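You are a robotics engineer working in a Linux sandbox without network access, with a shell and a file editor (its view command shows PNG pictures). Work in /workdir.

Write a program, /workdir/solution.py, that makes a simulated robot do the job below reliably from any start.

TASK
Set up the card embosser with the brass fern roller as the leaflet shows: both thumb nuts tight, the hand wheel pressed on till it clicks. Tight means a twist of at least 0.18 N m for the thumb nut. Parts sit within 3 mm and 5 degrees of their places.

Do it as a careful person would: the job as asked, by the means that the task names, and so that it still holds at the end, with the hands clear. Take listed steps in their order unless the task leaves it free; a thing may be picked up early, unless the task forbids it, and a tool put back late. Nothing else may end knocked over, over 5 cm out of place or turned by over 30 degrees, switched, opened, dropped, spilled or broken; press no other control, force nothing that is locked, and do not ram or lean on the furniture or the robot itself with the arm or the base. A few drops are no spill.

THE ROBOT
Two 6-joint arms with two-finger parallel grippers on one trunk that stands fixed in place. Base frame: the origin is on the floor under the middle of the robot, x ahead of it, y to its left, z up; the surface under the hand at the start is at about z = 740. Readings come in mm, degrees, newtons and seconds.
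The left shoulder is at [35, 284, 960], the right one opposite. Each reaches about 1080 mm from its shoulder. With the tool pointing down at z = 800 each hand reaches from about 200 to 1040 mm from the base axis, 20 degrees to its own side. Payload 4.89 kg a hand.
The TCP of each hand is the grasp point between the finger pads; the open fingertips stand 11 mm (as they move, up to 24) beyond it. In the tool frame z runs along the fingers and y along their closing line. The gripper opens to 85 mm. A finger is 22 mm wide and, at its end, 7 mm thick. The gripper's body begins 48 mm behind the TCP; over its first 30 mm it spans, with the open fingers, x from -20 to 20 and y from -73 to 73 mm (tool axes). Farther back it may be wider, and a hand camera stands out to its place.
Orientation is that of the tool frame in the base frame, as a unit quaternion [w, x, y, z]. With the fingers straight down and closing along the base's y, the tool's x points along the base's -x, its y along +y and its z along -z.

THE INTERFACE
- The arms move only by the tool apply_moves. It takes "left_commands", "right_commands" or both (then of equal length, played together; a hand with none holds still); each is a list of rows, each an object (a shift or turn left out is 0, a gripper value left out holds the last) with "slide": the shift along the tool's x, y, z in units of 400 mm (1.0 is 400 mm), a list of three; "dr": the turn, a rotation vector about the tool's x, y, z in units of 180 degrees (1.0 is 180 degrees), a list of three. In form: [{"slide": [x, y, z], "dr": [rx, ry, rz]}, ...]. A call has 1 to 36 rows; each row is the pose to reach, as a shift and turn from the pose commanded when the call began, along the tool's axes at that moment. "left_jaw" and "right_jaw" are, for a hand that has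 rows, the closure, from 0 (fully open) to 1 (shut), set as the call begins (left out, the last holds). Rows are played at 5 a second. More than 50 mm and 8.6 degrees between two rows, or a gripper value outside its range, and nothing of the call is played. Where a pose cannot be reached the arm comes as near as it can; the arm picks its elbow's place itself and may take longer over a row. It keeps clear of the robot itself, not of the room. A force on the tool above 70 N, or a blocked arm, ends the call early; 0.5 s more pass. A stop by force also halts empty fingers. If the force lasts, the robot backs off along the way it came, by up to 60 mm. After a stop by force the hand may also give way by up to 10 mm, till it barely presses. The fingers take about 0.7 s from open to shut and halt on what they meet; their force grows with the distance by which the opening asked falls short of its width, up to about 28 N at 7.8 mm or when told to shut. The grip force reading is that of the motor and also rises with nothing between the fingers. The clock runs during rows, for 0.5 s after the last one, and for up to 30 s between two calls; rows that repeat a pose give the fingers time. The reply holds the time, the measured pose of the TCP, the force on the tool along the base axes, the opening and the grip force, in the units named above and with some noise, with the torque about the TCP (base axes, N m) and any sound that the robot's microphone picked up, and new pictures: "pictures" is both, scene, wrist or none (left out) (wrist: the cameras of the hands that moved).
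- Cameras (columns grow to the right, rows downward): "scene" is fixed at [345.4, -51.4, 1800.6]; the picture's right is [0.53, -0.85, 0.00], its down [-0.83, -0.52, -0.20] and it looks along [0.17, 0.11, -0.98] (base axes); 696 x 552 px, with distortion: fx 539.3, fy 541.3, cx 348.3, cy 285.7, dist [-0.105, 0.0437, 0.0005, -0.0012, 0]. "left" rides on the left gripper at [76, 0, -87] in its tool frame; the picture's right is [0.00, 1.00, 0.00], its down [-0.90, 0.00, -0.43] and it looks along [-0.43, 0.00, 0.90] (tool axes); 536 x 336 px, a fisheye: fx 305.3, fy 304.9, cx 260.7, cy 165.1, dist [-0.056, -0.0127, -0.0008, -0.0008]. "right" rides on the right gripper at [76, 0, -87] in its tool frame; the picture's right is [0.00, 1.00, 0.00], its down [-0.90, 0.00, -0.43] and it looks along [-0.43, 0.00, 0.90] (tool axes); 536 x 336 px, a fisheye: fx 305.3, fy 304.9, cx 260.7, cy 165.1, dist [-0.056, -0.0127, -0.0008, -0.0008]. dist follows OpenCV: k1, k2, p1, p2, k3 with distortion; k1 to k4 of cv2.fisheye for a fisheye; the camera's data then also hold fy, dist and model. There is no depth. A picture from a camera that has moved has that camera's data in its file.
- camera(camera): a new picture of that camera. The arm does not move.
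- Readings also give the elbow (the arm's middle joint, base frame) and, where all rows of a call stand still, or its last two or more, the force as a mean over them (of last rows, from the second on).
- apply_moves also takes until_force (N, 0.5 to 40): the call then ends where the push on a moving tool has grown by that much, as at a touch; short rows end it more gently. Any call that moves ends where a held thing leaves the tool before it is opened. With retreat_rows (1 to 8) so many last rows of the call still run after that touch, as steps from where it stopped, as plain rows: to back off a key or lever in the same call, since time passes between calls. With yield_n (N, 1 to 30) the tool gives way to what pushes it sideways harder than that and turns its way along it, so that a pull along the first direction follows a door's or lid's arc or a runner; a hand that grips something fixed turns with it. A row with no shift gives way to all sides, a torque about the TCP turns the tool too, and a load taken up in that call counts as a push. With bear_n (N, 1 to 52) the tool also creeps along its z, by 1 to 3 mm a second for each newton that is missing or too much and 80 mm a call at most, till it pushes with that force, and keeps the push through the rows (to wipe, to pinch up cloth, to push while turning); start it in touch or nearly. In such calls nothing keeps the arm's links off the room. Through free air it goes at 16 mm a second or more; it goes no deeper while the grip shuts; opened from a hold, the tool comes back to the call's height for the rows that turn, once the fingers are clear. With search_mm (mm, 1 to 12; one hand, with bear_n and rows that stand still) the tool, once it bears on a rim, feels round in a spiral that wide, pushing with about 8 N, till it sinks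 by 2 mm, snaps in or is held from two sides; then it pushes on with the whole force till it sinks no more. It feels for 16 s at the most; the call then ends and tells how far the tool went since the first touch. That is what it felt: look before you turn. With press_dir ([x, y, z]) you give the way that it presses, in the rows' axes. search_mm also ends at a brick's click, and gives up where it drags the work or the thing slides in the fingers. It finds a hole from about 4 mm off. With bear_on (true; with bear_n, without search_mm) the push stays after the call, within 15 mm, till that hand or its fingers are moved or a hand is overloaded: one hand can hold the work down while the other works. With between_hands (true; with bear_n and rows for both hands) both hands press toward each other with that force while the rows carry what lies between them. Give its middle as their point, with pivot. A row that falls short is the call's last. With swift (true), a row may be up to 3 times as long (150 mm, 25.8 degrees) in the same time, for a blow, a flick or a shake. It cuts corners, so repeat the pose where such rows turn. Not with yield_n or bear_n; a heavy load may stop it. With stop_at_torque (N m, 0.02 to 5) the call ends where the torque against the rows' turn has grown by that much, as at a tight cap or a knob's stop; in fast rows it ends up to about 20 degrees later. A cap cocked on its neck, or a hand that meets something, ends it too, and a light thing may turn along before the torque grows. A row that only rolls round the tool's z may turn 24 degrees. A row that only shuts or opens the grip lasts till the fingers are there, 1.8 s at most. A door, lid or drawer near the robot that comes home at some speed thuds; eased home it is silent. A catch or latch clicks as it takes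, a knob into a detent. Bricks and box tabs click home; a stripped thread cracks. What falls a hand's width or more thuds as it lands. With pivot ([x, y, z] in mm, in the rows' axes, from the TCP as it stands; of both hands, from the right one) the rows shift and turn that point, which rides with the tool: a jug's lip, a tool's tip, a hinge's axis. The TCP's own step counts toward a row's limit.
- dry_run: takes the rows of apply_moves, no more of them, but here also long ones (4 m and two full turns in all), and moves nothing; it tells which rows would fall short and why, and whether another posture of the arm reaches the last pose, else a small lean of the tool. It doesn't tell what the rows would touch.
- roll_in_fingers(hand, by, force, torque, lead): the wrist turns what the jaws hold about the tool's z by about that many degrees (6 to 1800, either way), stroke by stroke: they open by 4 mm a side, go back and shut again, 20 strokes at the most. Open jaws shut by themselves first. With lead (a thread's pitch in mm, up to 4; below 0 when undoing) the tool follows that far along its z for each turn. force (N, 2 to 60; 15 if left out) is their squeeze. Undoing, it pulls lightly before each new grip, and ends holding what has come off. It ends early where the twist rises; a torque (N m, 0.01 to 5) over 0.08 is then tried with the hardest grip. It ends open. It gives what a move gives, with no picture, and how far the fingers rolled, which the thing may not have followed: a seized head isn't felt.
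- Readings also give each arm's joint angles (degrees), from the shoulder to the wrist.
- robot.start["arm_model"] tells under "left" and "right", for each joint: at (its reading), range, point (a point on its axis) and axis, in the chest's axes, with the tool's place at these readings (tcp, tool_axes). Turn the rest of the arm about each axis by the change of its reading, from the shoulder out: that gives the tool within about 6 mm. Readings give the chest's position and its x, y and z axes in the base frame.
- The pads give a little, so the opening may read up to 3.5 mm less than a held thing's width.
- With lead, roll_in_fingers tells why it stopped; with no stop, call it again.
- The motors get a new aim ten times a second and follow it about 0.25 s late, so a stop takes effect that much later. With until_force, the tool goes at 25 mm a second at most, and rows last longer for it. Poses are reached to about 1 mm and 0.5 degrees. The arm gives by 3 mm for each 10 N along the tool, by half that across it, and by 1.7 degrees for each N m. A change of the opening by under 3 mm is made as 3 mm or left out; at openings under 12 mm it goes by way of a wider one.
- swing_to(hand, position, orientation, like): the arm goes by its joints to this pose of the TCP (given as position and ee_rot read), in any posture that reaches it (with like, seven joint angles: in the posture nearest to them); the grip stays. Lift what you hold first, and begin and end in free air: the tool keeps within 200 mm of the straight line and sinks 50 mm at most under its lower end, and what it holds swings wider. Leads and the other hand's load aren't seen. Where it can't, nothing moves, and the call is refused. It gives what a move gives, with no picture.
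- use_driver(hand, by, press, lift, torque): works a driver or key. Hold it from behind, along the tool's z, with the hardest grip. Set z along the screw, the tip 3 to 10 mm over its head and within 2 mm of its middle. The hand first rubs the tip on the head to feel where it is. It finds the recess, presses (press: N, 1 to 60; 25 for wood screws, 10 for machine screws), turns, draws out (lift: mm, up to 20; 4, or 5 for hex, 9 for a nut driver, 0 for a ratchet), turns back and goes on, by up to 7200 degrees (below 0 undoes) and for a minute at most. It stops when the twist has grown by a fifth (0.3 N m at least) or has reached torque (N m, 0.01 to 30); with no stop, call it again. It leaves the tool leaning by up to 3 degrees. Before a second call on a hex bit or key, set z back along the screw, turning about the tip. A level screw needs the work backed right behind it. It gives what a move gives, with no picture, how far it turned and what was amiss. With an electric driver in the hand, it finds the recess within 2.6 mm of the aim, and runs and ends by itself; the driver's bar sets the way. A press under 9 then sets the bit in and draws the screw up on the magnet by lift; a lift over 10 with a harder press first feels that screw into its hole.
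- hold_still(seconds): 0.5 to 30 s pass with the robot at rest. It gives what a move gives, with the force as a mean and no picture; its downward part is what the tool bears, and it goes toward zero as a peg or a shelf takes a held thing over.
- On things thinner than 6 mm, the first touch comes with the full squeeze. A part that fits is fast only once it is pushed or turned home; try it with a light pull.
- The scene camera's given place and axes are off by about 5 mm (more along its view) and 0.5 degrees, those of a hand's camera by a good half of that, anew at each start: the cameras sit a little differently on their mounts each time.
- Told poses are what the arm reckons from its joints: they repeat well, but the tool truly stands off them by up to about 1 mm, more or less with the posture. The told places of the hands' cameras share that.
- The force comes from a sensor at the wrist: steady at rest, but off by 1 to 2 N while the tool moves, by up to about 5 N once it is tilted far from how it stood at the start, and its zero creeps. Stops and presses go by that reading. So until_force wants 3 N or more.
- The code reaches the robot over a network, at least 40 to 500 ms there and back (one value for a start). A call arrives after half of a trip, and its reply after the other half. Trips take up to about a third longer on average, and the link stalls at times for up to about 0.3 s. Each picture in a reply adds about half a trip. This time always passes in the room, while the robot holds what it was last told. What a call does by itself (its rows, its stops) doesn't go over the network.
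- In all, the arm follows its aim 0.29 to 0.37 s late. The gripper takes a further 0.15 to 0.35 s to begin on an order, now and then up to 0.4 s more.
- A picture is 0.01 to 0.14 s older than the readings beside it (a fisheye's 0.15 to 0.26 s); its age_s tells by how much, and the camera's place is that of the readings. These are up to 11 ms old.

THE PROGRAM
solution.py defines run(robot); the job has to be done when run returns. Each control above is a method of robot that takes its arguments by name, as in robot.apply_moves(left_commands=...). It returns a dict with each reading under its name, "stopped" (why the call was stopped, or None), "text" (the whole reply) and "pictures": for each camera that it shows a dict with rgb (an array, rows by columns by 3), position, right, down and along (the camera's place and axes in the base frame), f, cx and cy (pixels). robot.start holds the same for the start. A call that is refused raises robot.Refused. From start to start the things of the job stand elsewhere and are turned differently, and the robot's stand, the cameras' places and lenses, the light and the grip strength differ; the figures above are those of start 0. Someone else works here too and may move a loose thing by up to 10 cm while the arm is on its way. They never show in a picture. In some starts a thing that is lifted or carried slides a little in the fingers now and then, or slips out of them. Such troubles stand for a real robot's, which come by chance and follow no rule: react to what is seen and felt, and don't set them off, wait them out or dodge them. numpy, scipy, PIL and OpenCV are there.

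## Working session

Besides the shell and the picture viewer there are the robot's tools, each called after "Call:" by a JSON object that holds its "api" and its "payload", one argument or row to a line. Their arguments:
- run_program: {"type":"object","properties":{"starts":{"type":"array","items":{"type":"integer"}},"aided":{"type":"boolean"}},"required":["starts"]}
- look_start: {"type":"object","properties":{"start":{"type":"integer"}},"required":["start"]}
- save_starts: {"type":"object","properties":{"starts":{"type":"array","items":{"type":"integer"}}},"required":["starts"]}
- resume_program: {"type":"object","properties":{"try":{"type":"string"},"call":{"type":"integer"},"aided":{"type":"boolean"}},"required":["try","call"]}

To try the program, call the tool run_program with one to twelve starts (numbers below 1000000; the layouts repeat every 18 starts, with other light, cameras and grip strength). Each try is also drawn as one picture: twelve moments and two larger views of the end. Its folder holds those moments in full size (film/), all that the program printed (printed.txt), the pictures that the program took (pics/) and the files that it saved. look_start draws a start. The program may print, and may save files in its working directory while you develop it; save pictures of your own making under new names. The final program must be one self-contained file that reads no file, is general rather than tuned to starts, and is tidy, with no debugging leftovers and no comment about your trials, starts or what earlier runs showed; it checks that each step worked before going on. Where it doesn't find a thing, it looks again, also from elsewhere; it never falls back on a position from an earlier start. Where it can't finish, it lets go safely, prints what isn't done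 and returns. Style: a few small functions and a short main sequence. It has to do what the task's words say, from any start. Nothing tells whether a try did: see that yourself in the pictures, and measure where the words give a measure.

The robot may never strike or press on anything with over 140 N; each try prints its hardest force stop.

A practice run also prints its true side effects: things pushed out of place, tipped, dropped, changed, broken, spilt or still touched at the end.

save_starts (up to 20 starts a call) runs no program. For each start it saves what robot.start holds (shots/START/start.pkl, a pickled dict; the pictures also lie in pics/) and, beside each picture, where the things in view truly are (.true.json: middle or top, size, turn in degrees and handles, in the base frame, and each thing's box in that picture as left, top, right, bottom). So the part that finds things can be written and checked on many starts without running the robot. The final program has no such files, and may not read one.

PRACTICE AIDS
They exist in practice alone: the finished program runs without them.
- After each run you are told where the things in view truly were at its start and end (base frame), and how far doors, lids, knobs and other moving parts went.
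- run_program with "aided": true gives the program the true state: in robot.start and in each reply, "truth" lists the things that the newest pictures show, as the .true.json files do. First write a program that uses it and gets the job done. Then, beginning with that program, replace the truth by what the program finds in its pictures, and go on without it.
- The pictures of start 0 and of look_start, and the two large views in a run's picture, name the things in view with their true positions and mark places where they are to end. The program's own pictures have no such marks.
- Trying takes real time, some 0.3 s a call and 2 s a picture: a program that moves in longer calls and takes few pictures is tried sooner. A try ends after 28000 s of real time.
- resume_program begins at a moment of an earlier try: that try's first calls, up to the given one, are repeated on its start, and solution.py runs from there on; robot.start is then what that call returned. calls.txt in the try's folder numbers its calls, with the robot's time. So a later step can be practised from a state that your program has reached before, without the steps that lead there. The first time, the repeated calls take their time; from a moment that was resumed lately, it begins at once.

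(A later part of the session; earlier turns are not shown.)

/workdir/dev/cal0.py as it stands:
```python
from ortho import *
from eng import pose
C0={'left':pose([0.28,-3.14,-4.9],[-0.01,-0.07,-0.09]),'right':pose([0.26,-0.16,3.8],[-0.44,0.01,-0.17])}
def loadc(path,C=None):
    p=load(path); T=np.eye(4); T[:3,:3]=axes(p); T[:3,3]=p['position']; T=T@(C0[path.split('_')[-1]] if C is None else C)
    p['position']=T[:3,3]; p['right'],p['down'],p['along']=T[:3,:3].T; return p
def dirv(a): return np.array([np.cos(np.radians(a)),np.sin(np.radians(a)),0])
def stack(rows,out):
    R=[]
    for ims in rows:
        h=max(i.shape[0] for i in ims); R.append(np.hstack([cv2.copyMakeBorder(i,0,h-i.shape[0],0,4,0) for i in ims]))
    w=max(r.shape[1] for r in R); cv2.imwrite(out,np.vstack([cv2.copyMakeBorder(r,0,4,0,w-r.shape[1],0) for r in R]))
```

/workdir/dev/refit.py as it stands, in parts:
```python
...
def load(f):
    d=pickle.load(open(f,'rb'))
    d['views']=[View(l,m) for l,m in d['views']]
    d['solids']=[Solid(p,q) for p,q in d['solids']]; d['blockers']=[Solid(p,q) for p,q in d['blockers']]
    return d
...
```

```bash
cd /workdir; cat src/e_job.py src/z_dev.py build.sh exp.sh
```

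```text
# ---------------------------------------------------------------- what lies where

class Bench:
    """What is known of the things on the bench."""

    def __init__(self, robot):
        self.hands = [Hand(robot, 'left'), Hand(robot, 'right')]
        self.frame = self.leaflet = None
        self.fixed = []         # solids that stay where they are: wall, leaflet, cradle, chock
        self.loose = []
        self.fitted = []

    def built(self):
        return placed(FRAME, self.frame) + [s for part in self.fitted for s in placed(part.kind.solids, part.at)]

    def obstacles(self, but=None):
        loose = [s for part in self.loose if part is not but for s in placed(part.kind.solids, part.at)]
        return self.fixed + loose + (self.built() if self.frame is not None else [])

    def shows_bench(self, view, point):
        """Whether the sight line to a point ends on the bench's top rather than on something else."""
        place = carry(inv(self.frame), point)[:2]
        covers = placed(LEAFLET, self.leaflet) + [s for part in self.fitted for s in placed(part.kind.solids, part.at)]
        return ((place > BENCH[0]).all() and (place < BENCH[1]).all()
                and all(solid.crossing(view.at[:3, 3], point[None], 3)[0] > 1 for solid in covers))

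    def travel(self, hand, goal, width=None):
        """Moves a hand through free air, with the other one out of the way."""
        other = self.hands[self.hands[0] is hand]
        if apart(other.at, other.home) > 30 and goal is not hand.home:
            self.travel(other, other.home)
        route = hand.route(goal, max(hand.width, width or 0), self.obstacles(hand.load))
        hand.play(route + [goal], width)
        if apart(hand.at, goal) > 8:
            raise Trouble(f'the {hand.name} hand was stopped on its way')

    def viewpoints(self, hand, target, ways):
        """Of the ways (yaw, lean, distance) to look at a point, the tool poses that are free and in reach."""
        obstacles = self.obstacles()
        for yaw, lean, distance in ways:
            camera = backed(aimed(target, yaw, lean) @ pose(turn=turn_of(CAMERA)), distance)
            T = camera @ inv(CAMERA)
            if hand.stretch(T) < REACH - 10 and hand.room(T, 85, obstacles) > 15:
                yield T


def find_frame(bench):
    """Finds the frame, and gives the picture from above that shows it."""
    hand = bench.hands[1]
    for x, y in ((600, 0), (640, -150), (520, 100)):
        bench.travel(hand, aimed((x, y, 1110), lean=-12), 85)
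        view = hand.look()
        starts = [T for blob in blobs(view, 'pure green') for T, overlap in
                  guesses(view, blob, FRAME, [pose((0, 0, TABLE), (0, 0, yaw)) for yaw in range(-30, 31, 10)])
                  if overlap > 0.45]
        fits = [fit([view], FRAME, T, (20, 20, 3, 0, 0, 10), (12, 8, 4, 2)) for T in starts]
        frame, score = max(fits, key=lambda f: f[1], default=(None, 0))
        log('frame', score, frame)  #DEV
        if score > 0.45:
            bench.frame = frame
            bench.fixed = [WALL.at(frame)]
            return
    raise Trouble('the frame is not to be seen')


def find_leaflet(bench):
    """Finds the leaflet that stands behind the frame, so as to keep clear of it."""
    hand = bench.hands[1]
    for y in (0, -100, 100):
        bench.travel(hand, hand.drawn_in(aimed(carry(bench.frame, (-170, y, 340)))), 85)
        view = hand.look()
        starts = [bench.frame @ pose((x, side, 0)) for x in (85, 115) for side in range(-120, 121, 30)]
        blockers = bench.built() + finger_solids(hand)
        fits = [fit([view], LEAFLET, T, (20, 20, 0, 0, 0, 4), (14, 6, 3), blockers) for T in starts]
        leaflet, score = max(fits, key=lambda f: f[1])
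        log('leaflet', score, leaflet, sorted(round(f[1], 2) for f in fits))  #DEV
        if score > 0.45:
            bench.leaflet = leaflet
            bench.fixed += placed(LEAFLET_BULK, leaflet)
            return
    raise Trouble('the leaflet is not to be seen')


def finger_solids(hand):
    tip, half = fingertip(hand.width), hand.width / 2
    return [Solid(box((-w, w), (s * half, s * (half + thick)), z)).at(hand.at) for s in SIDES
            for w, thick, z in ((11, 12, (tip - 40, tip)), (18, 32, (tip - 80, tip - 38)))]


def calibrate(bench, hand):
    """Looks at the empty frame from several sides to learn its place and how the camera is mounted."""
    views = []
    for yaw, leans, distances in ((-60, (10, 25, 40), (270, 330)), (0, (-15, 0, 15), (300, 350)), (0, (30, 40), (230, 270)),
                                  (50, (0, 15, 30), (220, 260)), (90, (10, 25), (230, 290))):
        ways = product([-hand.side * yaw], leans, distances)
        for T in islice(bench.viewpoints(hand, carry(bench.frame, (0, 0, 70)), ways), 1):
            bench.travel(hand, T, 85)
            views.append(hand.look())
    hand.frame, score = fit(views, FRAME, bench.frame, (5, 5, 2, 0, 0, 2), (10, 6, 3, 2, 2),
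                            mount_spread=(2, 2, 4, 0.3, 0.3, 0.3))
    log('calibrated', hand.name, len(views), score, hand.frame, hand.mount)  #DEV
    if score < 0.5:
        raise Trouble(f"the {hand.name} camera's pictures of the frame don't agree")
    bench.frame = hand.frame


LOOKOUTS = ((0, -150, 230, 0), (1, -130, -260, 0), (1, -170, 0, 0), (1, 40, -400, 45), (0, 40, 400, -45),
            (1, -40, -120, 70), (0, -40, 120, -70))


def survey(bench):
    """Looks over the bench, from more places till all parts that are still to be fitted have been seen."""
    wanted = Counter(kind for kind, _ in STEPS[len(bench.fitted):])
    seen = []
    for count, (which, x, y, yaw) in enumerate(LOOKOUTS):
        hand = bench.hands[which]
        bench.travel(hand, hand.drawn_in(aimed(carry(bench.frame, (x, y, 320)), yaw)), 85)
        seen = distinct(seen + spot(hand.look(), bench.shows_bench))
        bench.loose = [part for kind, number in wanted.items() for part in [p for p in seen if p.kind is kind][:number]]
        log('survey', [(p.kind.name, round(p.score, 2), p.at) for p in seen])  #DEV
        if count >= 1 and len(bench.loose) == wanted.total() and min(part.score for part in bench.loose) > 0.45:
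            return


# ---------------------------------------------------------------- picking up

def opening(grip):
    return min(grip.width + 16, 85)


def can_take(hand, tool, grip, obstacles):
    """Whether the hand gets to this tool pose with open fingers, and up from it."""
    poses = [tool, backed(tool, 25), backed(tool, 60), raised(tool, 30)]
    return (all(hand.stretch(T) < REACH for T in poses)
            and all(hand.room(T, opening(grip), obstacles) > 4 for T in poses))


def way_in(kind, seat, distance):
    """Where a part is this far short of its seat: the wheel comes from the side, the others from above."""
    return seat @ pose((0, -distance, 0) if kind is WHEEL else (0, 0, distance))


def entry(kind, seat, frame):
    """How far short of its seat a part is just clear of what it goes onto or into."""
    return {NUT: 6, BRIDGE: 14, WHEEL: 16}.get(kind, 114 + 10 * (kind is not BLOCK) - (seat[2, 3] - frame[2, 3]))


def seating(bench, hand, kind, grip, seat, obstacles):
    """The turn in its seat with which the hand best fits a part that it holds so, and that turn's cost."""
    best = (np.inf, None)
    for turn in kind.turns:
        goal = bench.frame @ seat @ turn
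        poses = [way_in(kind, goal, d) @ grip.tool for d in (0, entry(kind, goal, bench.frame) + 12)]
        stretch, (*tilt, yaw) = max(hand.stretch(T) for T in poses), tilt_and_yaw(poses[0])
        cost = max(stretch - 770, 0) + norm(tilt) / 2 + abs(yaw) / 10
        if stretch < REACH and cost < best[0] and all(hand.room(T, grip.width + 8, obstacles) > 1.5 for T in poses):
            best = (cost, turn)
    return best


def plan_fitting(bench, part, seat, obstacles):
    """The best hand, grip and turn to take a part straight to its seat, or None."""
    plans = []
    for hand, grip in product(bench.hands, part.kind.grips):
        tool = part.at @ grip.tool
        if grip.final and can_take(hand, tool, grip, obstacles):
            cost, turn = seating(bench, hand, part.kind, grip, seat, obstacles)
            cost += grip.cost + max(hand.stretch(tool) - 780, 0) / 2 - hand.room(tool, opening(grip), obstacles)
            plans.append((cost, hand, grip, turn))
    cost, *plan = min(plans, key=lambda plan: plan[0], default=(np.inf,))
    return plan if cost < np.inf else None


def plan_moving(bench, part, seat):
    """A hand and grip to move a part, and a free place on the bench from where it can be fitted."""
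    obstacles = bench.obstacles(part)
    later = obstacles + [ASSEMBLED.at(bench.frame)] * (part.kind is NUT)
    takes = [(grip.cost + max(hand.stretch(part.at @ grip.tool) - 780, 0)
              - hand.room(part.at @ grip.tool, opening(grip), obstacles), hand, grip)
             for hand, grip in product(bench.hands, part.kind.grips) if can_take(hand, part.at @ grip.tool, grip, obstacles)]
    height = 26 if part.kind is WHEEL else 0
    places = [bench.frame @ pose((x, y, height), (0, 0, yaw)) for x, y, yaw in
              product((-130, -95, -50, 0), range(-300, 301, 50), (0, -45, 45, 90))]
    free = [clearance(carry(T, part.kind.skin), later, 70) for T in places]
    places = [T for gap, T in sorted(zip(free, places), key=lambda p: -p[0] + abs(p[1][1, 3] - part.at[1, 3]) / 20) if gap > 25]
    for _, hand, grip in sorted(takes, key=lambda take: take[0])[:12]:
        for place in places:
            if can_take(hand, place @ grip.tool, grip, obstacles) and plan_fitting(bench, Part(part.kind, place), seat, obstacles):
                return hand, grip, place
    raise Trouble(f'no hand can take the {part.kind.name}')


def inspect(bench, part):
    """Looks at a part from near by and notes how it lies. False if it is gone."""
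    heading = turn_of(part.at)[2]
    yaws = [heading + side * turn for turn in (55, 35, 90, 125) for side in SIDES] if part.kind is WHEEL else (0, 40, -40, 80, -80)
    covers = placed(LEAFLET, bench.leaflet) + bench.built()
    hands = sorted(bench.hands, key=lambda hand: norm(hand.base - part.at[:3, 3]))
    for hand in hands:
        for T in bench.viewpoints(hand, part.at[:3, 3], ((yaw, lean, 240) for lean in (0, 15, 30, -15) for yaw in yaws)):
            eye, corners = (T @ CAMERA)[:3, 3], carry(part.at, part.kind.skin)
            if np.mean([np.min([solid.crossing(eye, corners) for solid in covers], axis=0) > 1]) > 0.8:
                bench.travel(hand, T, 85)
                return recognise(bench, hand.look(), part)
    return True


def recognise(bench, view, part):
    """Updates a part from a picture that should show it. False if it doesn't."""
    others = [p for p in bench.loose if p is not part]
    seen = [p for p in spot(view, bench.shows_bench) if p.kind is part.kind
            and all(apart(p.at, other.at) > 22 for other in others)]
    log('recognise', part.kind.name, part.at, [(round(p.score, 2), p.at) for p in seen])  #DEV
    if seen:
        part.at = min(seen, key=lambda p: apart(p.at, part.at)).at
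    return bool(seen)


def take(bench, hand, part, grip):
    """Grips a part and lifts it. False if it doesn't lie as was thought."""
    bench.travel(hand, backed(part.at @ grip.tool, 45), opening(grip))
    view = hand.look()
    spread = (4, 4, 0.7, 0, 0, 0 if part.kind is NUT else 4)
    at, score = fit([view], part.kind.solids, part.at, spread, (8, 4, 2), finger_solids(hand) + bench.built())
    log('take', hand.name, part.kind.name, score, part.at, at, 'grip', grip.tool)  #DEV
    if score < 0.3 or apart(at, part.at) > 6:
        return False
    part.at, tool = at, at @ grip.tool
    hand.go(backed(tool, 22))
    hand.go(tool, step=8, until_force=10)
    log('  at grasp', inv(tool) @ hand.at, hand.force)  #DEV
    hand.set_fingers(0)
    log('  gripped', hand.width, hand.reply[hand.name + '_grasp_force'], hand.force)  #DEV
    if abs(hand.width - grip.width + 1) > 3:
        hand.set_fingers(opening(grip))
        hand.go(backed(tool, 60))
        return False
    hand.load, hand.hold = part, inv(hand.at) @ part.at
    hand.hold[1, 3] = inv(grip.tool)[1, 3]
    hand.go(raised(hand.at, 30), step=10)
    return True


def check_hold(hand, view):
    """Measures how the part sits in the fingers."""
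    solids = placed(hand.load.kind.solids, hand.hold)
    T, score = fit([view], solids, hand.at, (2, 0.5, 2, 0.3, 2, 0.3), (8, 4, 2), finger_solids(hand))
    log('  hold', score, inv(hand.at) @ T)  #DEV
    hand.hold = inv(hand.at) @ T @ hand.hold


def let_go(hand, width):
    hand.load.at = hand.at @ hand.hold
    hand.load = None
    hand.set_fingers(width)


def move_part(bench, hand, part, grip, place):
    bench.travel(hand, raised(place, 25) @ inv(hand.hold))
    check_hold(hand, hand.look())
    hand.go(raised(place, -3) @ inv(hand.hold), step=5, until_force=4)
    log('  set down', inv(place) @ hand.at @ hand.hold, hand.force)  #DEV
    let_go(hand, opening(grip))
    hand.go(backed(hand.at, 50), step=15)


def fetch(bench, kind, seat):
    """Picks up a part of this kind in a grip with which it can be fitted. Gives the hand and the seat's turn."""
    for _ in range(8):
        parts = [part for part in bench.loose if part.kind is kind]
        if not parts:
            survey(bench)
            continue
        part = min(parts, key=lambda p: (plan_fitting(bench, p, seat, bench.obstacles(p)) is None, apart(p.at, bench.frame @ seat)))
        if not inspect(bench, part):
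            survey(bench)
        elif plan := plan_fitting(bench, part, seat, bench.obstacles(part)):
            hand, grip, turn = plan
            if take(bench, hand, part, grip):
                return hand, grip, turn
        else:
            hand, grip, place = plan_moving(bench, part, seat)
            if take(bench, hand, part, grip):
                move_part(bench, hand, part, grip, place)
    raise Trouble(f'the {kind.name} could not be picked up')


# ---------------------------------------------------------------- fitting

def line_up(bench, hand, seat):
    """Brings the held part just short of its seat. Gives the seat as it is seen from there."""
    kind = hand.load.kind
    check_hold(hand, hand.look())
    distance = entry(kind, hand.frame @ seat, hand.frame)
    bench.travel(hand, way_in(kind, hand.frame @ seat, distance + 12) @ inv(hand.hold))
    view = hand.look()
    check_hold(hand, view)
    blockers = finger_solids(hand) + placed(kind.solids, hand.at @ hand.hold) + bench.built()[len(FRAME):]
    frame, score = fit([view], FRAME, hand.frame, (0.5, 0.5, 0.5, 0, 0, 0.1), (3, 2), blockers)
    log('  frame here', score, inv(hand.frame) @ frame)  #DEV
    hand.go(way_in(kind, frame @ seat, distance + 3) @ inv(hand.hold))
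    log('  lined up', inv(frame @ seat) @ hand.at @ hand.hold, hand.force)  #DEV
    return frame @ seat


def fit_part(bench, kind, seat):
    hand, grip, turn = fetch(bench, kind, seat)
    part = hand.load
    goal = line_up(bench, hand, seat @ turn)
    hand.go(way_in(kind, goal, -3) @ inv(hand.hold), step=5, until_force=8)
    log('  in', inv(goal) @ hand.at @ hand.hold, hand.force)  #DEV
    if kind is NUT:
        for _ in range(3):
            reply = hand.read(hand.robot.roll_in_fingers(hand=hand.name, by=1800, lead=1.0, torque=0.28))
            log(reply['text'], inv(goal) @ hand.at @ hand.hold)  #DEV
            break
    if kind is WHEEL:
        reply = hand.go(way_in(kind, goal, -12) @ inv(hand.hold), step=2, until_force=25)
        log(reply['text'], inv(goal) @ hand.at @ hand.hold)  #DEV
    let_go(hand, grip.width + 10)
    bench.loose.remove(part)
    part.at = goal
    bench.fitted.append(part)
    hand.go(backed(hand.at, 60) if kind is WHEEL else raised(hand.at, entry(kind, goal, hand.frame) + 30), step=15)
    view = hand.look()
    at, score = fit([view], kind.solids, goal, (2, 2, 2, 2, 2, 2), (6, 3, 2), finger_solids(hand) + bench.built()[:-len(kind.solids)])
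    log('  seated', score, inv(goal) @ at)  #DEV


def run(robot):
    bench = Bench(robot)
    try:
        find_frame(bench)
        find_leaflet(bench)
        for hand in bench.hands[::-1]:
            calibrate(bench, hand)
        survey(bench)
        for part in bench.loose:
            if part.kind in (FERN, WHEEL):
                bench.fixed += placed(CRADLE if part.kind is FERN else CHOCK, part.at)
        for kind, seat in STEPS:
            fit_part(bench, kind, seat)
    except Trouble as trouble:
        print('Not done:', trouble)
    for hand in bench.hands:
        bench.travel(hand, hand.home)


import pickle as _pickle, sys as _sys


def _fmt(a):
    if isinstance(a, np.ndarray) and a.shape == (4, 4):
        return '<' + ' '.join(f'{v:.1f}' for v in a[:3, 3]) + ' | ' + ' '.join(f'{v:.1f}' for v in turn_of(a)) + '>'
    if isinstance(a, np.ndarray):
        return '[' + ' '.join(f'{v:.2f}' for v in a.ravel()) + ']'
    if isinstance(a, (list, tuple)):
        return '(' + ', '.join(_fmt(v) for v in a) + ')'
    if isinstance(a, (float, np.floating)):
        return f'{a:.2f}'
    return str(a)


def log(*args):
    print(*[_fmt(a) for a in args])


def overlay(view, solids, T, blockers=(), scale=2, reach=2):
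    image = cv2.resize(view.lens['rgb'], None, fx=scale, fy=scale, interpolation=cv2.INTER_CUBIC)[..., ::-1].copy()
    C, local = inv(view.at) @ T, placed(blockers, inv(T))
    for _, points, _, _ in outline(solids, inv(C)[:3, 3], local):
        for p in (view.pixels(carry(C, points)) + 0.5) * scale - 0.5:
            cv2.circle(image, tuple(int(round(v)) for v in p), 1, (255, 0, 255), -1)
    points, edge, normal, _ = edges_near(view, solids, C, reach, local)
    miss = abs(((view.pixels(carry(C, points)) - edge) * normal).sum(1))
    for p, m in zip((edge + 0.5) * scale - 0.5, miss):
        cv2.circle(image, tuple(int(round(v)) for v in p), 1, (0, 255, 0) if m < 1 else (255, 128, 0), -1)
    return image


_fit, _count = fit, [0]


def fit(views, solids, T, spread, *args, **options):
    result = _fit(views, solids, T, spread, *args, **options)
    caller = _sys._getframe(1).f_code.co_name
    if caller not in ('spot', 'find_frame', 'find_leaflet', 'calibrate', '<listcomp>', '<genexpr>', '<module>') and __name__ != 'solution':
        blockers = args[1] if len(args) > 1 else options.get('blockers', ())
        _count[0] += 1
        name = f'fit{_count[0]:03d}_{caller}'
        cv2.imwrite(name + '.jpg', overlay(views[-1], solids, result[0], blockers))
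        plain = lambda ss: [(s.points, s.paint) for s in ss]
        _pickle.dump(dict(views=[(v.lens, v.mount.copy()) for v in views], solids=plain(solids), T=T, spread=spread,
                          reaches=args[0] if args else (6, 3, 2), blockers=plain(blockers), result=result), open(name + '.pkl', 'wb'))
        print('   [' + name + ']', end=' ')
    return result
#!/bin/bash
# build.sh dev|final
cd /workdir/src
if [ "$1" = final ]; then cat [a-y]_*.py | grep -v '#DEV' > ../solution.py; else cat [a-z]_*.py > ../solution.py; fi
python3 -m py_compile ../solution.py && wc -l ../solution.py
#!/bin/bash
# exp.sh file : dev build with an experiment's run() appended
cd /workdir; cat src/[a-z]_*.py $1 > solution.py; python3 -m py_compile solution.py && wc -l solution.py
```

View /workdir/start0/pics/000_scene.png

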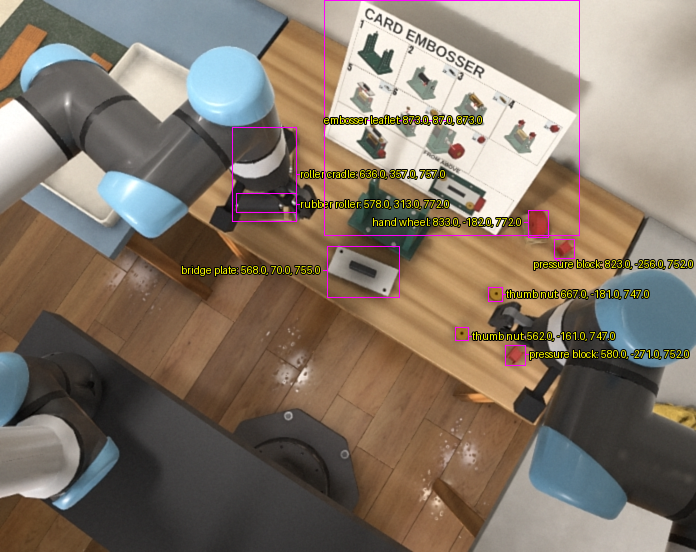

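```bash
cd /workdir; ls runs runs/008_start0 dev; cat dev/mont.py dev/refit.py; cat show_truth.py; cat dev/exp1.py | head -120
```

```text
dev:
base.py
cal0.py
cam.py
eng.py
exp1.py
fitframe.py
fitparts.py
frames.json
lay.py
mont.py
ortho.py
refit.py
t_mask.py
t_spot.py

runs:
002_start1
003_start0
004_start0
005_start7
006_start0
007_start0
008_start0
009_start0
010_start0
011_start0
011_start1
011_start18
011_start36
011_start7
012_start0
012_start1
012_start19
012_start7
013_start0
013_start1
014_start0
015_start0

runs/008_start0:
calls.txt
film
film.png
fit001_take.jpg
fit001_take.pkl
fit002_check_hold.jpg
fit002_check_hold.pkl
fit003_check_hold.jpg
fit003_check_hold.pkl
fit004_line_up.jpg
fit004_line_up.pkl
fit005_fit_part.jpg
fit005_fit_part.pkl
fit006_take.jpg
fit006_take.pkl
fit007_check_hold.jpg
fit007_check_hold.pkl
fit008_check_hold.jpg
fit008_check_hold.pkl
fit009_line_up.jpg
fit009_line_up.pkl
fit010_fit_part.jpg
fit010_fit_part.pkl
fit011_take.jpg
fit011_take.pkl
fit012_check_hold.jpg
fit012_check_hold.pkl
fit013_check_hold.jpg
fit013_check_hold.pkl
fit014_line_up.jpg
fit014_line_up.pkl
fit015_fit_part.jpg
fit015_fit_part.pkl
fit016_take.jpg
fit016_take.pkl
fit017_check_hold.jpg
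fit017_check_hold.pkl
fit018_check_hold.jpg
fit018_check_hold.pkl
fit019_line_up.jpg
fit019_line_up.pkl
fit020_fit_part.jpg
fit020_fit_part.pkl
fit021_take.jpg
fit021_take.pkl
fit022_check_hold.jpg
fit022_check_hold.pkl
fit023_check_hold.jpg
fit023_check_hold.pkl
fit024_line_up.jpg
fit024_line_up.pkl
fit025_fit_part.jpg
fit025_fit_part.pkl
fit026_take.jpg
fit026_take.pkl
fit027_check_hold.jpg
fit027_check_hold.pkl
pics
printed.txt
solution.py
import sys,cv2,numpy as np
def mont(files,out,cols=2,scale=1.6,flip=True,crop=None):
    ims=[]
    for f in files:
        i=cv2.imread(f) if isinstance(f,str) else f
        if crop: i=i[crop[1]:crop[3],crop[0]:crop[2]]
        if flip: i=i[::-1,::-1]
        i=cv2.resize(i,None,fx=scale,fy=scale,interpolation=cv2.INTER_CUBIC)
        if isinstance(f,str): cv2.putText(i,f.split('/')[-1][:-4],(4,14),0,.5,(0,255,255),1)
        ims.append(i)
    h=max(i.shape[0] for i in ims); w=max(i.shape[1] for i in ims)
    ims=[cv2.copyMakeBorder(i,0,h-i.shape[0],0,w-i.shape[1],0) for i in ims]
    while len(ims)%cols: ims.append(np.zeros_like(ims[0]))
    cv2.imwrite(out,np.vstack([np.hstack(ims[k:k+cols]) for k in range(0,len(ims),cols)]))
if __name__=='__main__':
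    mont(sys.argv[5:],sys.argv[1],int(sys.argv[2]),float(sys.argv[3]),sys.argv[4]=='f')
import sys, pickle, cv2, numpy as np
sys.path.insert(0,'/workdir')
import solution as S
from solution import *
def load(f):
    d=pickle.load(open(f,'rb'))
    d['views']=[View(l,m) for l,m in d['views']]
    d['solids']=[Solid(p,q) for p,q in d['solids']]; d['blockers']=[Solid(p,q) for p,q in d['blockers']]
    return d
def crop(view,solids,T,blockers=(),scale=5,pad=14,reach=2):
    im=S.overlay(view,solids,T,blockers,scale,reach)
    px=view.pixels(carry(inv(view.at)@T,np.vstack([s.points for s in solids])))
    a=np.maximum(px.min(0)-pad,0).astype(int)*scale; b=(px.max(0)+pad).astype(int)*scale
    return im[a[1]:b[1],a[0]:b[0]]
def row(ims,out=None):
    h=max(i.shape[0] for i in ims)
    im=np.hstack([np.pad(i,((0,h-i.shape[0]),(0,4),(0,0))) for i in ims])
    if out: cv2.imwrite(out,im)
    return im
def grid(ims,cols,out):
    rows=[row(ims[i:i+cols]) for i in range(0,len(ims),cols)]
    w=max(r.shape[1] for r in rows)
    cv2.imwrite(out,np.vstack([np.pad(r,((0,4),(0,w-r.shape[1]),(0,0))) for r in rows]))
import json,glob
for s in range(4,18):
    seen=set()
    print('--- start',s)
    out=[]
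    for c in ['scene','left','right']:
        d=json.load(open(f'shots/{s}/pics/000_{c}.true.json'))
        for t in d['things']:
            k=(t['name'],tuple(t.get('centre',[])))
            if k in seen: continue
            seen.add(k)
            if 'size' not in t: out.append(str(t)); continue
            out.append(f"{t['name']} {[int(v) for v in t['centre']]} {t['yaw']:.0f}")
    print('; '.join(out))

def run(robot):
    robot.start.setdefault('arm_model', {n: {'point': [[60, s * 420, 0]]} for n, s in (('left', 1), ('right', -1))})
    bench = Bench(robot)
    bench.hands[0].frame = bench.frame = pose((684.1, 75.6, 741.3))
    bench.hands[1].frame = pose((684.9, 75.3, 741.0))
    bench.hands[0].mount[:] = pose((0.5, -2.4, -5.6), (0.1, -0.1, 0))
    bench.hands[1].mount[:] = pose((0.2, 1.2, 3.8), (-0.1, 0, -0.1))
    bench.leaflet = pose((770.3, 74, 741))
    bench.fixed = [WALL.at(bench.frame)] + placed(LEAFLET_BULK, bench.leaflet)
    bench.fitted = [Part(k, bench.frame @ s) for k, s in STEPS[:5]]
    nut, wheel = bench.loose = [Part(NUT, pose((561.8, -160.1, 740), (0, 0, 13.5))), Part(WHEEL, pose((833, -182, 772), (0, 0, 38)))]

    std = set(robot.start.keys())
    def state(*a):
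        r = hand.reply
        log(*a, r['clock'], (inv(goal) @ hand.at @ hand.hold)[:3, 3], tilt_and_yaw(hand.at), hand.force, hand.torque, hand.width,
            {k: v for k, v in r.items() if k not in std}, r['text'].split('chest axes')[1].split('\n')[1:])
    bench.hands[0].set_fingers(85)
    hand, g, turn = fetch(bench, WHEEL, STEPS[7][1])
    hand.go(pose((0, -60, 0)) @ hand.at)
    hand.go(pose((-150, 0, 0)) @ hand.at)
    goal = line_up(bench, hand, STEPS[7][1] @ turn)
    hand.go(way_in(WHEEL, goal, -3) @ inv(hand.hold), step=3, until_force=7)
    state('touch')
    for f in (8, 12, 15, 18, 21, 24, 28, 32):
        hand.play([hand.at] * 8, bear_n=f, press_dir=list(hand.at[:3, :3].T @ (0, 1, 0)))
        state('push', f)
    hand.look()
    hand.go(pose((0, -1.5, 0)) @ hand.at)
    state('pull')
    hand.go(pose((0, -1.5, 0)) @ hand.at)
    state('pull')
    hand.set_fingers(68)
    hand.load = None
    hand.go(backed(hand.at, 70))
    bench.loose.remove(wheel)
    hand.look()
    hand = bench.hands[0]
    g = grip((0, 0, 10), 4.5, 24, 0)
    take(bench, hand, nut, g)
    goal = hand.frame @ STEPS[5][1] @ about('z', 135)
    bench.travel(hand, raised(goal, 12) @ inv(hand.hold))
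    hand.go(raised(goal, -3) @ inv(hand.hold), step=5, until_force=5)
    state('in')
    top = hand.at
    def roll(by, n=None, **o):
        n = n or int(abs(by) / 22) + 1
        T = hand.at
        hand.play([T @ about('z', by * (k + 1) / n) for k in range(n)] + [T @ about('z', by)], **o)
        state('roll', by)
        return hand.reply['stopped']
    def screw():
        for s in range(9):
            if roll(270, bear_n=4, stop_at_torque=0.1): return
            T = raised(top, hand.at[2, 3] - top[2, 3] + 0.3)
            hand.set_fingers(31)
            hand.go(raised(hand.at, 22))
            roll(-270)
            hand.go(T, step=8, until_force=6)
            hand.set_fingers(0)
            state('regrip')
    screw()
    for k in range(16):
        roll(3, 2)
    hand.look()
```

```bash
cd /workdir; cat dev/lay.py | head -60; cat dev/frames.json | head -30; python3 - <<'E'
import json
d=json.load(open('shots/0/pics/000_scene.true.json'))
print(json.dumps(d)[:3000])
E
cat runs/008_start0/printed.txt | cut -c1-250 | head -120
```

```text
from eng import *
from cal0 import *
import pickle,json
def frame():
    V=[Solid(box((-49.6,49.6),(-74.6,74.6),(0,11)),'green')]
    for v in(-1,1):
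        V.append(Solid(box((-10.75,10.75),(v*48.3,v*61.8),(11,34)),'green'))
        for u in(-1,1):
            V.append(Solid([(u*x,v*y,z) for y in(48.3,61.8) for x,z in((10.75,11),(10.75,111.7),(13.2,114.1),(28.7,114.1),(28.7,11))],'green'))
            V.append(Solid([(u*x,v*y,z) for y in(48.3,61.8) for x,z in((28.7,11),(28.7,49.5),(37.8,11))],'green'))
            V.append(Solid(drum(2,4.27,(11,13.8),(u*40.1,v*30.2),12),'bolt'))
        V.append(Solid(drum(2,3,(114,127.3),(v*20,v*55),12),'bolt'))
    return V
FR=frame()
init={0:(686,76),1:(730,70),2:(780,90),3:(830,150),4:(778,-28),5:(825,-50),6:(828,123),7:(683,-28),8:(780,-25),9:(682,-72),10:(677,128),11:(828,-21),12:(682,22),13:(728,26),14:(732,-15),15:(828,85),16:(822,42),17:(676,76)}
ims=[];out={}
for s in range(18):
    st=pickle.load(open(f'/workdir/shots/{s}/start.pkl','rb'))
    views=[View(st['pictures'][c]) for c in('left','right')]
    x=np.r_[init[s],0.]
    T=lambda x:pose([x[0],x[1],740],(0,0,x[2]))
    for reach in (12,10,8,5,3,3):
        M=[match(v,FR,inv(v.told)@T(x),reach) for v in views]
        res=lambda x:np.concatenate([((v.project(carry(inv(v.told)@T(x),points([S.pts for S in FR],m[0])[0]))-m[1])*m[2]).sum(1) for v,m in zip(views,M)])
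        x=least_squares(res,x,loss='cauchy',f_scale=reach/3).x
    out[s]=x.tolist()
    print(s,x.round(1),np.median(abs(res(x))).round(2),'right-arm dist',np.hypot(x[0]-60,x[1]+420).round(),'left',np.hypot(x[0]-60,x[1]-420).round())
    if s in(0,3,5,7,10,13): ims.append(ortho(st['pictures']['scene'],[x[0],x[1],740],dirv(x[2]-90),dirv(x[2]),(-520,520),(-250,400),.6,100))
json.dump(out,open('frames.json','w'))
stack([ims[:3],ims[3:]],'../pics/m.png')
{"0": [684.7239778783124, 77.83617346119851, 0.8813215319373349], "1": [735.1961885764922, 73.68592628229615, -0.18757460844311608], "2": [782.3645401899237, 73.11535446427145, -0.7750892457577168], "3": [833.2035740714226, 157.23077717677708, 1.9289687199641328], "4": [781.7360134371924, -27.031451232656647, 0.3014037749504346], "5": [832.88597247964, -75.88765504448389, -0.09132200139996074], "6": [839.4130808482228, 125.1721234835133, 0.16597153690668137], "7": [682.8822182002874, -28.229681770637594, -0.5350930314165655], "8": [782.6236014993109, -23.236463103144715, 0.11052182341788054], "9": [685.4074676463943, -78.70101399360588, -1.3766134549775901], "10": [685.6608133398557, 121.51465273204019, 0.41647055327235066], "11": [833.2369404003026, -23.37458152107766, 0.4998951336346081], "12": [682.410476648181, 25.003135723499593, -0.4517730081656675], "13": [733.7994064817752, 21.027935624380095, 0.5435762078099569], "14": [734.3244293844664, -27.133024912992923, -1.1010322727998494], "15": [835.2009108495794, 73.1533213182383, -0.308382138698074], "16": [828.4891296768932, 26.65962351007089, -0.04915976722245743], "17": [682.515219787267, 74.04107864976868, -0.0709178385105208]}{"time_s": 0.0, "things": [{"name": "rubber roller", "centre": [578.0, 313.0, 772.0], "size": [36.0, 36.0, 143.0], "yaw": 31.0, "tilt": 90, "foot_top_z":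 [753.0, 791.0], "box": [236, 193, 296, 212]}, {"name": "fern roller", "centre": [635.0, 357.0, 772.0], "size": [36.0, 36.0, 126.0], "yaw": 31.0, "tilt": 90, "foot_top_z": [753.0, 791.0]}, {"name": "pressure block", "centre": [580.0, -271.0, 752.0], "size": [21.0, 30.0, 24.0], "yaw": -101.0, "tilt": 0, "foot_top_z": [740.0, 764.0], "box": [505, 345, 525, 365]}, {"name": "pressure block", "centre": [823.0, -256.0, 752.0], "size": [21.0, 30.0, 24.0], "yaw": 67.0, "tilt": 0, "foot_top_z": [740.0, 764.0], "box": [554, 239, 574, 258]}, {"name": "bridge plate", "centre": [568.0, 70.0, 755.0], "size": [132.0, 58.0, 30.0], "yaw": 99.0, "tilt": 0, "foot_top_z": [740.0, 770.0], "box": [327, 246, 399, 297]}, {"name": "thumb nut", "centre": [667.0, -181.0, 747.0], "size": [26.0, 26.0, 15.0], "yaw": 134.0, "tilt": 0, "foot_top_z": [740.0, 755.0], "box": [488, 287, 502, 301]}, {"name": "thumb nut", "centre": [562.0, -161.0, 747.0], "size": [26.0, 26.0, 15.0], "yaw": 81.0, "tilt": 0, "foot_top_z": [740.0, 755.0], "box": [455, 327, 468, 340]}, {"name": "hand wheel", "centre": [833.0, -182.0, 772.0], "size": [52.0, 52.0, 22.0], "yaw": -142.0, "tilt": 90, "foot_top_z": [744.0, 800.0], "box": [528, 210, 548, 237]}, {"name": "roller cradle", "centre": [636.0, 357.0, 757.0], "size": [128.0, 204.0, 34.0], "yaw": -59.0, "tilt": 0, "foot_top_z": [740.0, 774.0], "box": [232, 127, 296, 221]}, {"name": "ribbed roller", "centre": [697.0, 394.0, 772.0], "size": [36.0, 36.0, 126.0], "yaw": 31.0, "tilt": 90, "foot_top_z": [753.0, 791.0]}, {"name": "embosser leaflet", "centre": [873.0, 87.0, 873.0], "size": [420.0, 193.0, 265.0], "yaw": -90.0, "tilt": 0, "foot_top_z": [740.0, 1005.0], "box": [324, 0, 579, 235]}]}
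frame 0.91 <681.2 74.3 744.1 | 0.0 0.0 -0.1>
leaflet 1.00 <769.7 74.1 744.1 | 0.0 0.0 -0.2> (0.31, 0.32, 0.35, 0.41, 0.41, 0.41, 0.43, 0.44, 0.45, 0.48, 0.48, 0.52, 0.52, 0.54, 0.60, 0.61, 0.81, 1.00)
calibrated right 5 0.79 <684.9 75.4 740.9 | 0.0 0.0 -0.0> <0.6 0.8 3.8 | -0.2 -0.1 -0.1>
calibrated left 5 0.85 <684.0 75.7 741.2 | 0.0 0.0 0.0> <0.4 -2.8 -5.4 | 0.0 -0.1 -0.1>
survey ((bridge plate, 0.94, <566.4 70.5 740.1 | 0.0 0.0 9.2>), (rubber roller, 0.85, <571.9 321.0 772.3 | 0.0 0.0 31.0>), (hand wheel, 0.79, <830.1 -182.6 772.2 | 0.0 0.0 -14.6>), (fern roller, 0.61, <633.9 358.1 771.9 | 0.0 0.0 31.5>), (pressure bl
survey ((bridge plate, 0.94, <566.4 70.5 740.1 | 0.0 0.0 9.2>), (rubber roller, 0.85, <571.9 321.0 772.3 | 0.0 0.0 31.0>), (hand wheel, 0.82, <833.3 -183.1 771.5 | 0.0 0.0 38.1>), (thumb nut, 0.67, <665.6 -181.1 740.0 | 0.0 0.0 -8.0>), (thumb nut, 0.
recognise rubber roller <571.9 321.0 772.3 | 0.0 0.0 31.0> ((0.82, <572.3 321.0 773.3 | 0.0 0.0 31.0>))
   [fit001_take] take left rubber roller 0.81 <572.3 321.0 773.3 | 0.0 0.0 31.0> <573.1 320.2 773.1 | 0.0 0.0 30.8> grip <-0.0 0.0 14.3 | 127.3 127.3 -0.0>
  at grasp <0.3 -0.1 -0.5 | -0.2 -0.1 0.1> [0.30 -0.10 -0.10]
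  gripped 35.60 27.60 [-0.40 0.70 0.80]
   [fit002_check_hold]   hold 0.58 <-2.4 -0.3 -0.1 | -0.0 1.3 -0.1>
   [fit003_check_hold]   hold 0.57 <1.7 -0.6 2.4 | 0.0 -0.9 0.3>
   [fit004_line_up]   frame here 0.82 <0.1 -0.2 0.5 | 0.0 0.0 -0.0>
  lined up <-0.1 -0.1 82.9 | 0.0 -0.1 0.1> [0.70 0.10 -3.30]
   stopped: stopped in row 19 (left hand): the force on the tool changed by as much as was asked; the commanded pose now lies on the row's line, as far along as t
  in <0.3 -0.1 -0.2 | 0.0 -0.1 0.1> [-0.40 -0.20 -2.20]
   [fit005_fit_part]   seated 0.67 <0.0 1.7 1.5 | -0.1 -0.3 0.3>
recognise fern roller <633.9 358.1 771.9 | 0.0 0.0 31.5> ((0.60, <633.7 357.5 773.1 | 0.0 0.0 30.9>))
   [fit006_take] take left fern roller 0.44 <633.7 357.5 773.1 | 0.0 0.0 30.9> <635.0 355.8 771.3 | 0.0 0.0 31.1> grip <-0.0 0.0 14.3 | 127.3 127.3 -0.0>
  at grasp <-0.4 0.0 0.2 | -0.1 0.1 -0.3> [-0.20 -0.10 0.30]
  gripped 35.60 27.70 [-0.10 -0.10 -0.10]
   [fit007_check_hold]   hold 0.37 <-1.3 -0.1 -0.9 | 0.0 0.1 0.4>
   [fit008_check_hold]   hold 0.32 <0.4 -0.7 0.3 | 0.1 -0.5 -0.6>
   [fit009_line_up]   frame here 0.90 <0.2 0.3 0.5 | 0.0 0.0 -0.0>
  lined up <0.5 0.5 46.7 | 0.4 0.0 0.1> [0.30 0.10 -3.80]
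   stopped: stopped in row 6 (left hand): the force on the tool changed by as much as was asked; the commanded pose now lies on the row's line, as far along as th
  in <0.3 0.2 29.6 | 0.6 -0.2 -0.1> [0.80 0.10 -4.80]
   [fit010_fit_part]   seated 0.23 <2.6 3.2 1.4 | -0.9 0.2 2.3>
recognise pressure block <822.5 -256.9 739.8 | 0.0 0.0 -21.6> ((0.86, <823.2 -255.5 740.1 | 0.0 0.0 -23.0>))
   [fit011_take] take right pressure block 0.88 <823.2 -255.5 740.1 | 0.0 0.0 -23.0> <823.0 -256.0 741.5 | 0.0 0.0 -23.3> grip <0.0 -0.0 35.0 | -180.0 0.0 0.0>
  at grasp <0.3 0.7 0.0 | -0.2 -0.2 0.2> [-0.20 -0.10 0.30]
  gripped 21.60 28.00 [-0.10 -0.10 0.20]
   [fit012_check_hold]   hold 0.77 <-1.5 0.2 0.5 | -0.0 2.2 0.0>
   [fit013_check_hold]   hold 0.95 <-0.3 -0.0 -0.1 | -0.1 -0.6 0.1>
   [fit014_line_up]   frame here 0.74 <0.2 -0.0 0.5 | 0.0 0.0 -0.0>
  lined up <0.2 0.8 22.1 | -0.0 0.2 -0.3> [0.00 -0.20 -0.10]
  in <-0.4 -0.3 -0.5 | 0.2 -0.1 0.1> [-0.50 -1.00 4.80]
   [fit015_fit_part]   seated 0.88 <-0.5 -0.6 -1.1 | -0.4 -0.1 0.1>
recognise pressure block <578.9 -271.0 739.8 | 0.0 0.0 -11.9> ((0.87, <580.5 -269.9 740.0 | 0.0 0.0 -11.1>))
   [fit016_take] take left pressure block 1.00 <580.5 -269.9 740.0 | 0.0 0.0 -11.1> <578.9 -270.1 741.5 | 0.0 0.0 -11.3> grip <-0.0 0.0 35.0 | 0.0 180.0 0.0>
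  at grasp <-0.2 -1.2 0.2 | 0.1 0.2 0.2> [0.60 0.60 0.50]
  gripped 21.20 28.30 [0.70 0.40 0.50]
   [fit017_check_hold]   hold 0.95 <-1.0 0.6 0.0 | -0.2 2.1 -0.0>
   [fit018_check_hold]   hold 0.93 <0.2 0.1 -0.1 | -0.0 -0.1 -0.0>
   [fit019_line_up]   frame here 0.78 <-0.2 -0.2 0.7 | 0.0 0.0 0.0>
  lined up <-0.3 -0.5 27.3 | -0.1 -0.0 0.2> [0.30 0.30 -0.20]
  in <-0.1 0.4 -0.9 | -0.1 -0.0 0.2> [-0.50 0.60 4.80]
   [fit020_fit_part]   seated 0.93 <-0.8 0.0 -0.0 | -1.2 0.2 -1.0>
recognise bridge plate <566.4 70.5 740.1 | 0.0 0.0 9.2> ((0.90, <566.6 70.8 741.2 | 0.0 0.0 9.2>))
   [fit021_take] take left bridge plate 0.96 <566.6 70.8 741.2 | 0.0 0.0 9.2> <567.1 70.8 741.2 | 0.0 0.0 9.2> grip <-0.0 0.0 35.7 | 127.3 127.3 -0.0>
  at grasp <-0.3 0.2 -0.1 | -0.1 0.2 -0.2> [0.20 0.10 0.20]
  gripped 14.00 27.90 [-1.00 0.60 2.80]
   [fit022_check_hold]   hold 0.86 <-0.2 -0.8 -0.0 | -0.1 -0.2 0.3>
   [fit023_check_hold]   hold 0.79 <0.1 -0.3 -0.0 | -0.2 -0.1 0.0>
   [fit024_line_up]   frame here 0.84 <0.3 0.2 0.2 | 0.0 0.0 0.0>
  lined up <0.8 0.3 17.9 | -0.1 0.3 -0.3> [0.20 0.30 -1.90]
   stopped: stopped in row 6 (left hand): the force on the tool changed by as much as was asked; the commanded pose now lies on the row's line, as far along as th
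  in <0.1 -0.4 0.5 | -0.1 -0.2 -0.3> [-0.20 -0.10 -0.90]
   [fit025_fit_part]   seated 0.88 <-0.1 -0.4 0.3 | 0.1 0.2 -0.3>
recognise thumb nut <665.6 -181.1 740.0 | 0.0 0.0 -8.0> ((0.81, <667.2 -180.5 739.6 | 0.0 0.0 7.6>))
   [fit026_take] take left thumb nut 0.87 <667.2 -180.5 739.6 | 0.0 0.0 7.6> <666.5 -179.9 739.6 | 0.0 0.0 7.6> grip <-0.0 0.0 27.7 | 0.0 180.0 0.0>
  at grasp <-0.4 -0.0 -0.4 | 0.1 0.0 -0.1> [0.00 -0.40 0.20]
  gripped 25.60 27.60 [0.10 0.10 0.40]
   [fit027_check_hold]   hold 0.98 <0.6 1.2 -0.9 | -0.0 -2.7 0.0>
   stopped: stopped in row 7 (left hand): the held thing left the tool; the commanded pose is now the measured one
Not done: the left hand was stopped on its way
```

```bash
cd /workdir; python3 dev/mont.py /tmp/m.png 3 1.0 f runs/008_start0/fit001_take.jpg runs/008_start0/fit004_line_up.jpg runs/008_start0/fit009_line_up.jpg runs/008_start0/fit011_take.jpg runs/008_start0/fit014_line_up.jpg runs/008_start0/fit024_line_up.jpg >/dev/null; python3 -c "
import cv2; i=cv2.imread('/tmp/m.png'); print(i.shape); cv2.imwrite('/tmp/m.png',cv2.resize(i,None,fx=.6,fy=.6,interpolation=cv2.INTER_AREA))"
```

```text
(1344, 3216, 3)
```

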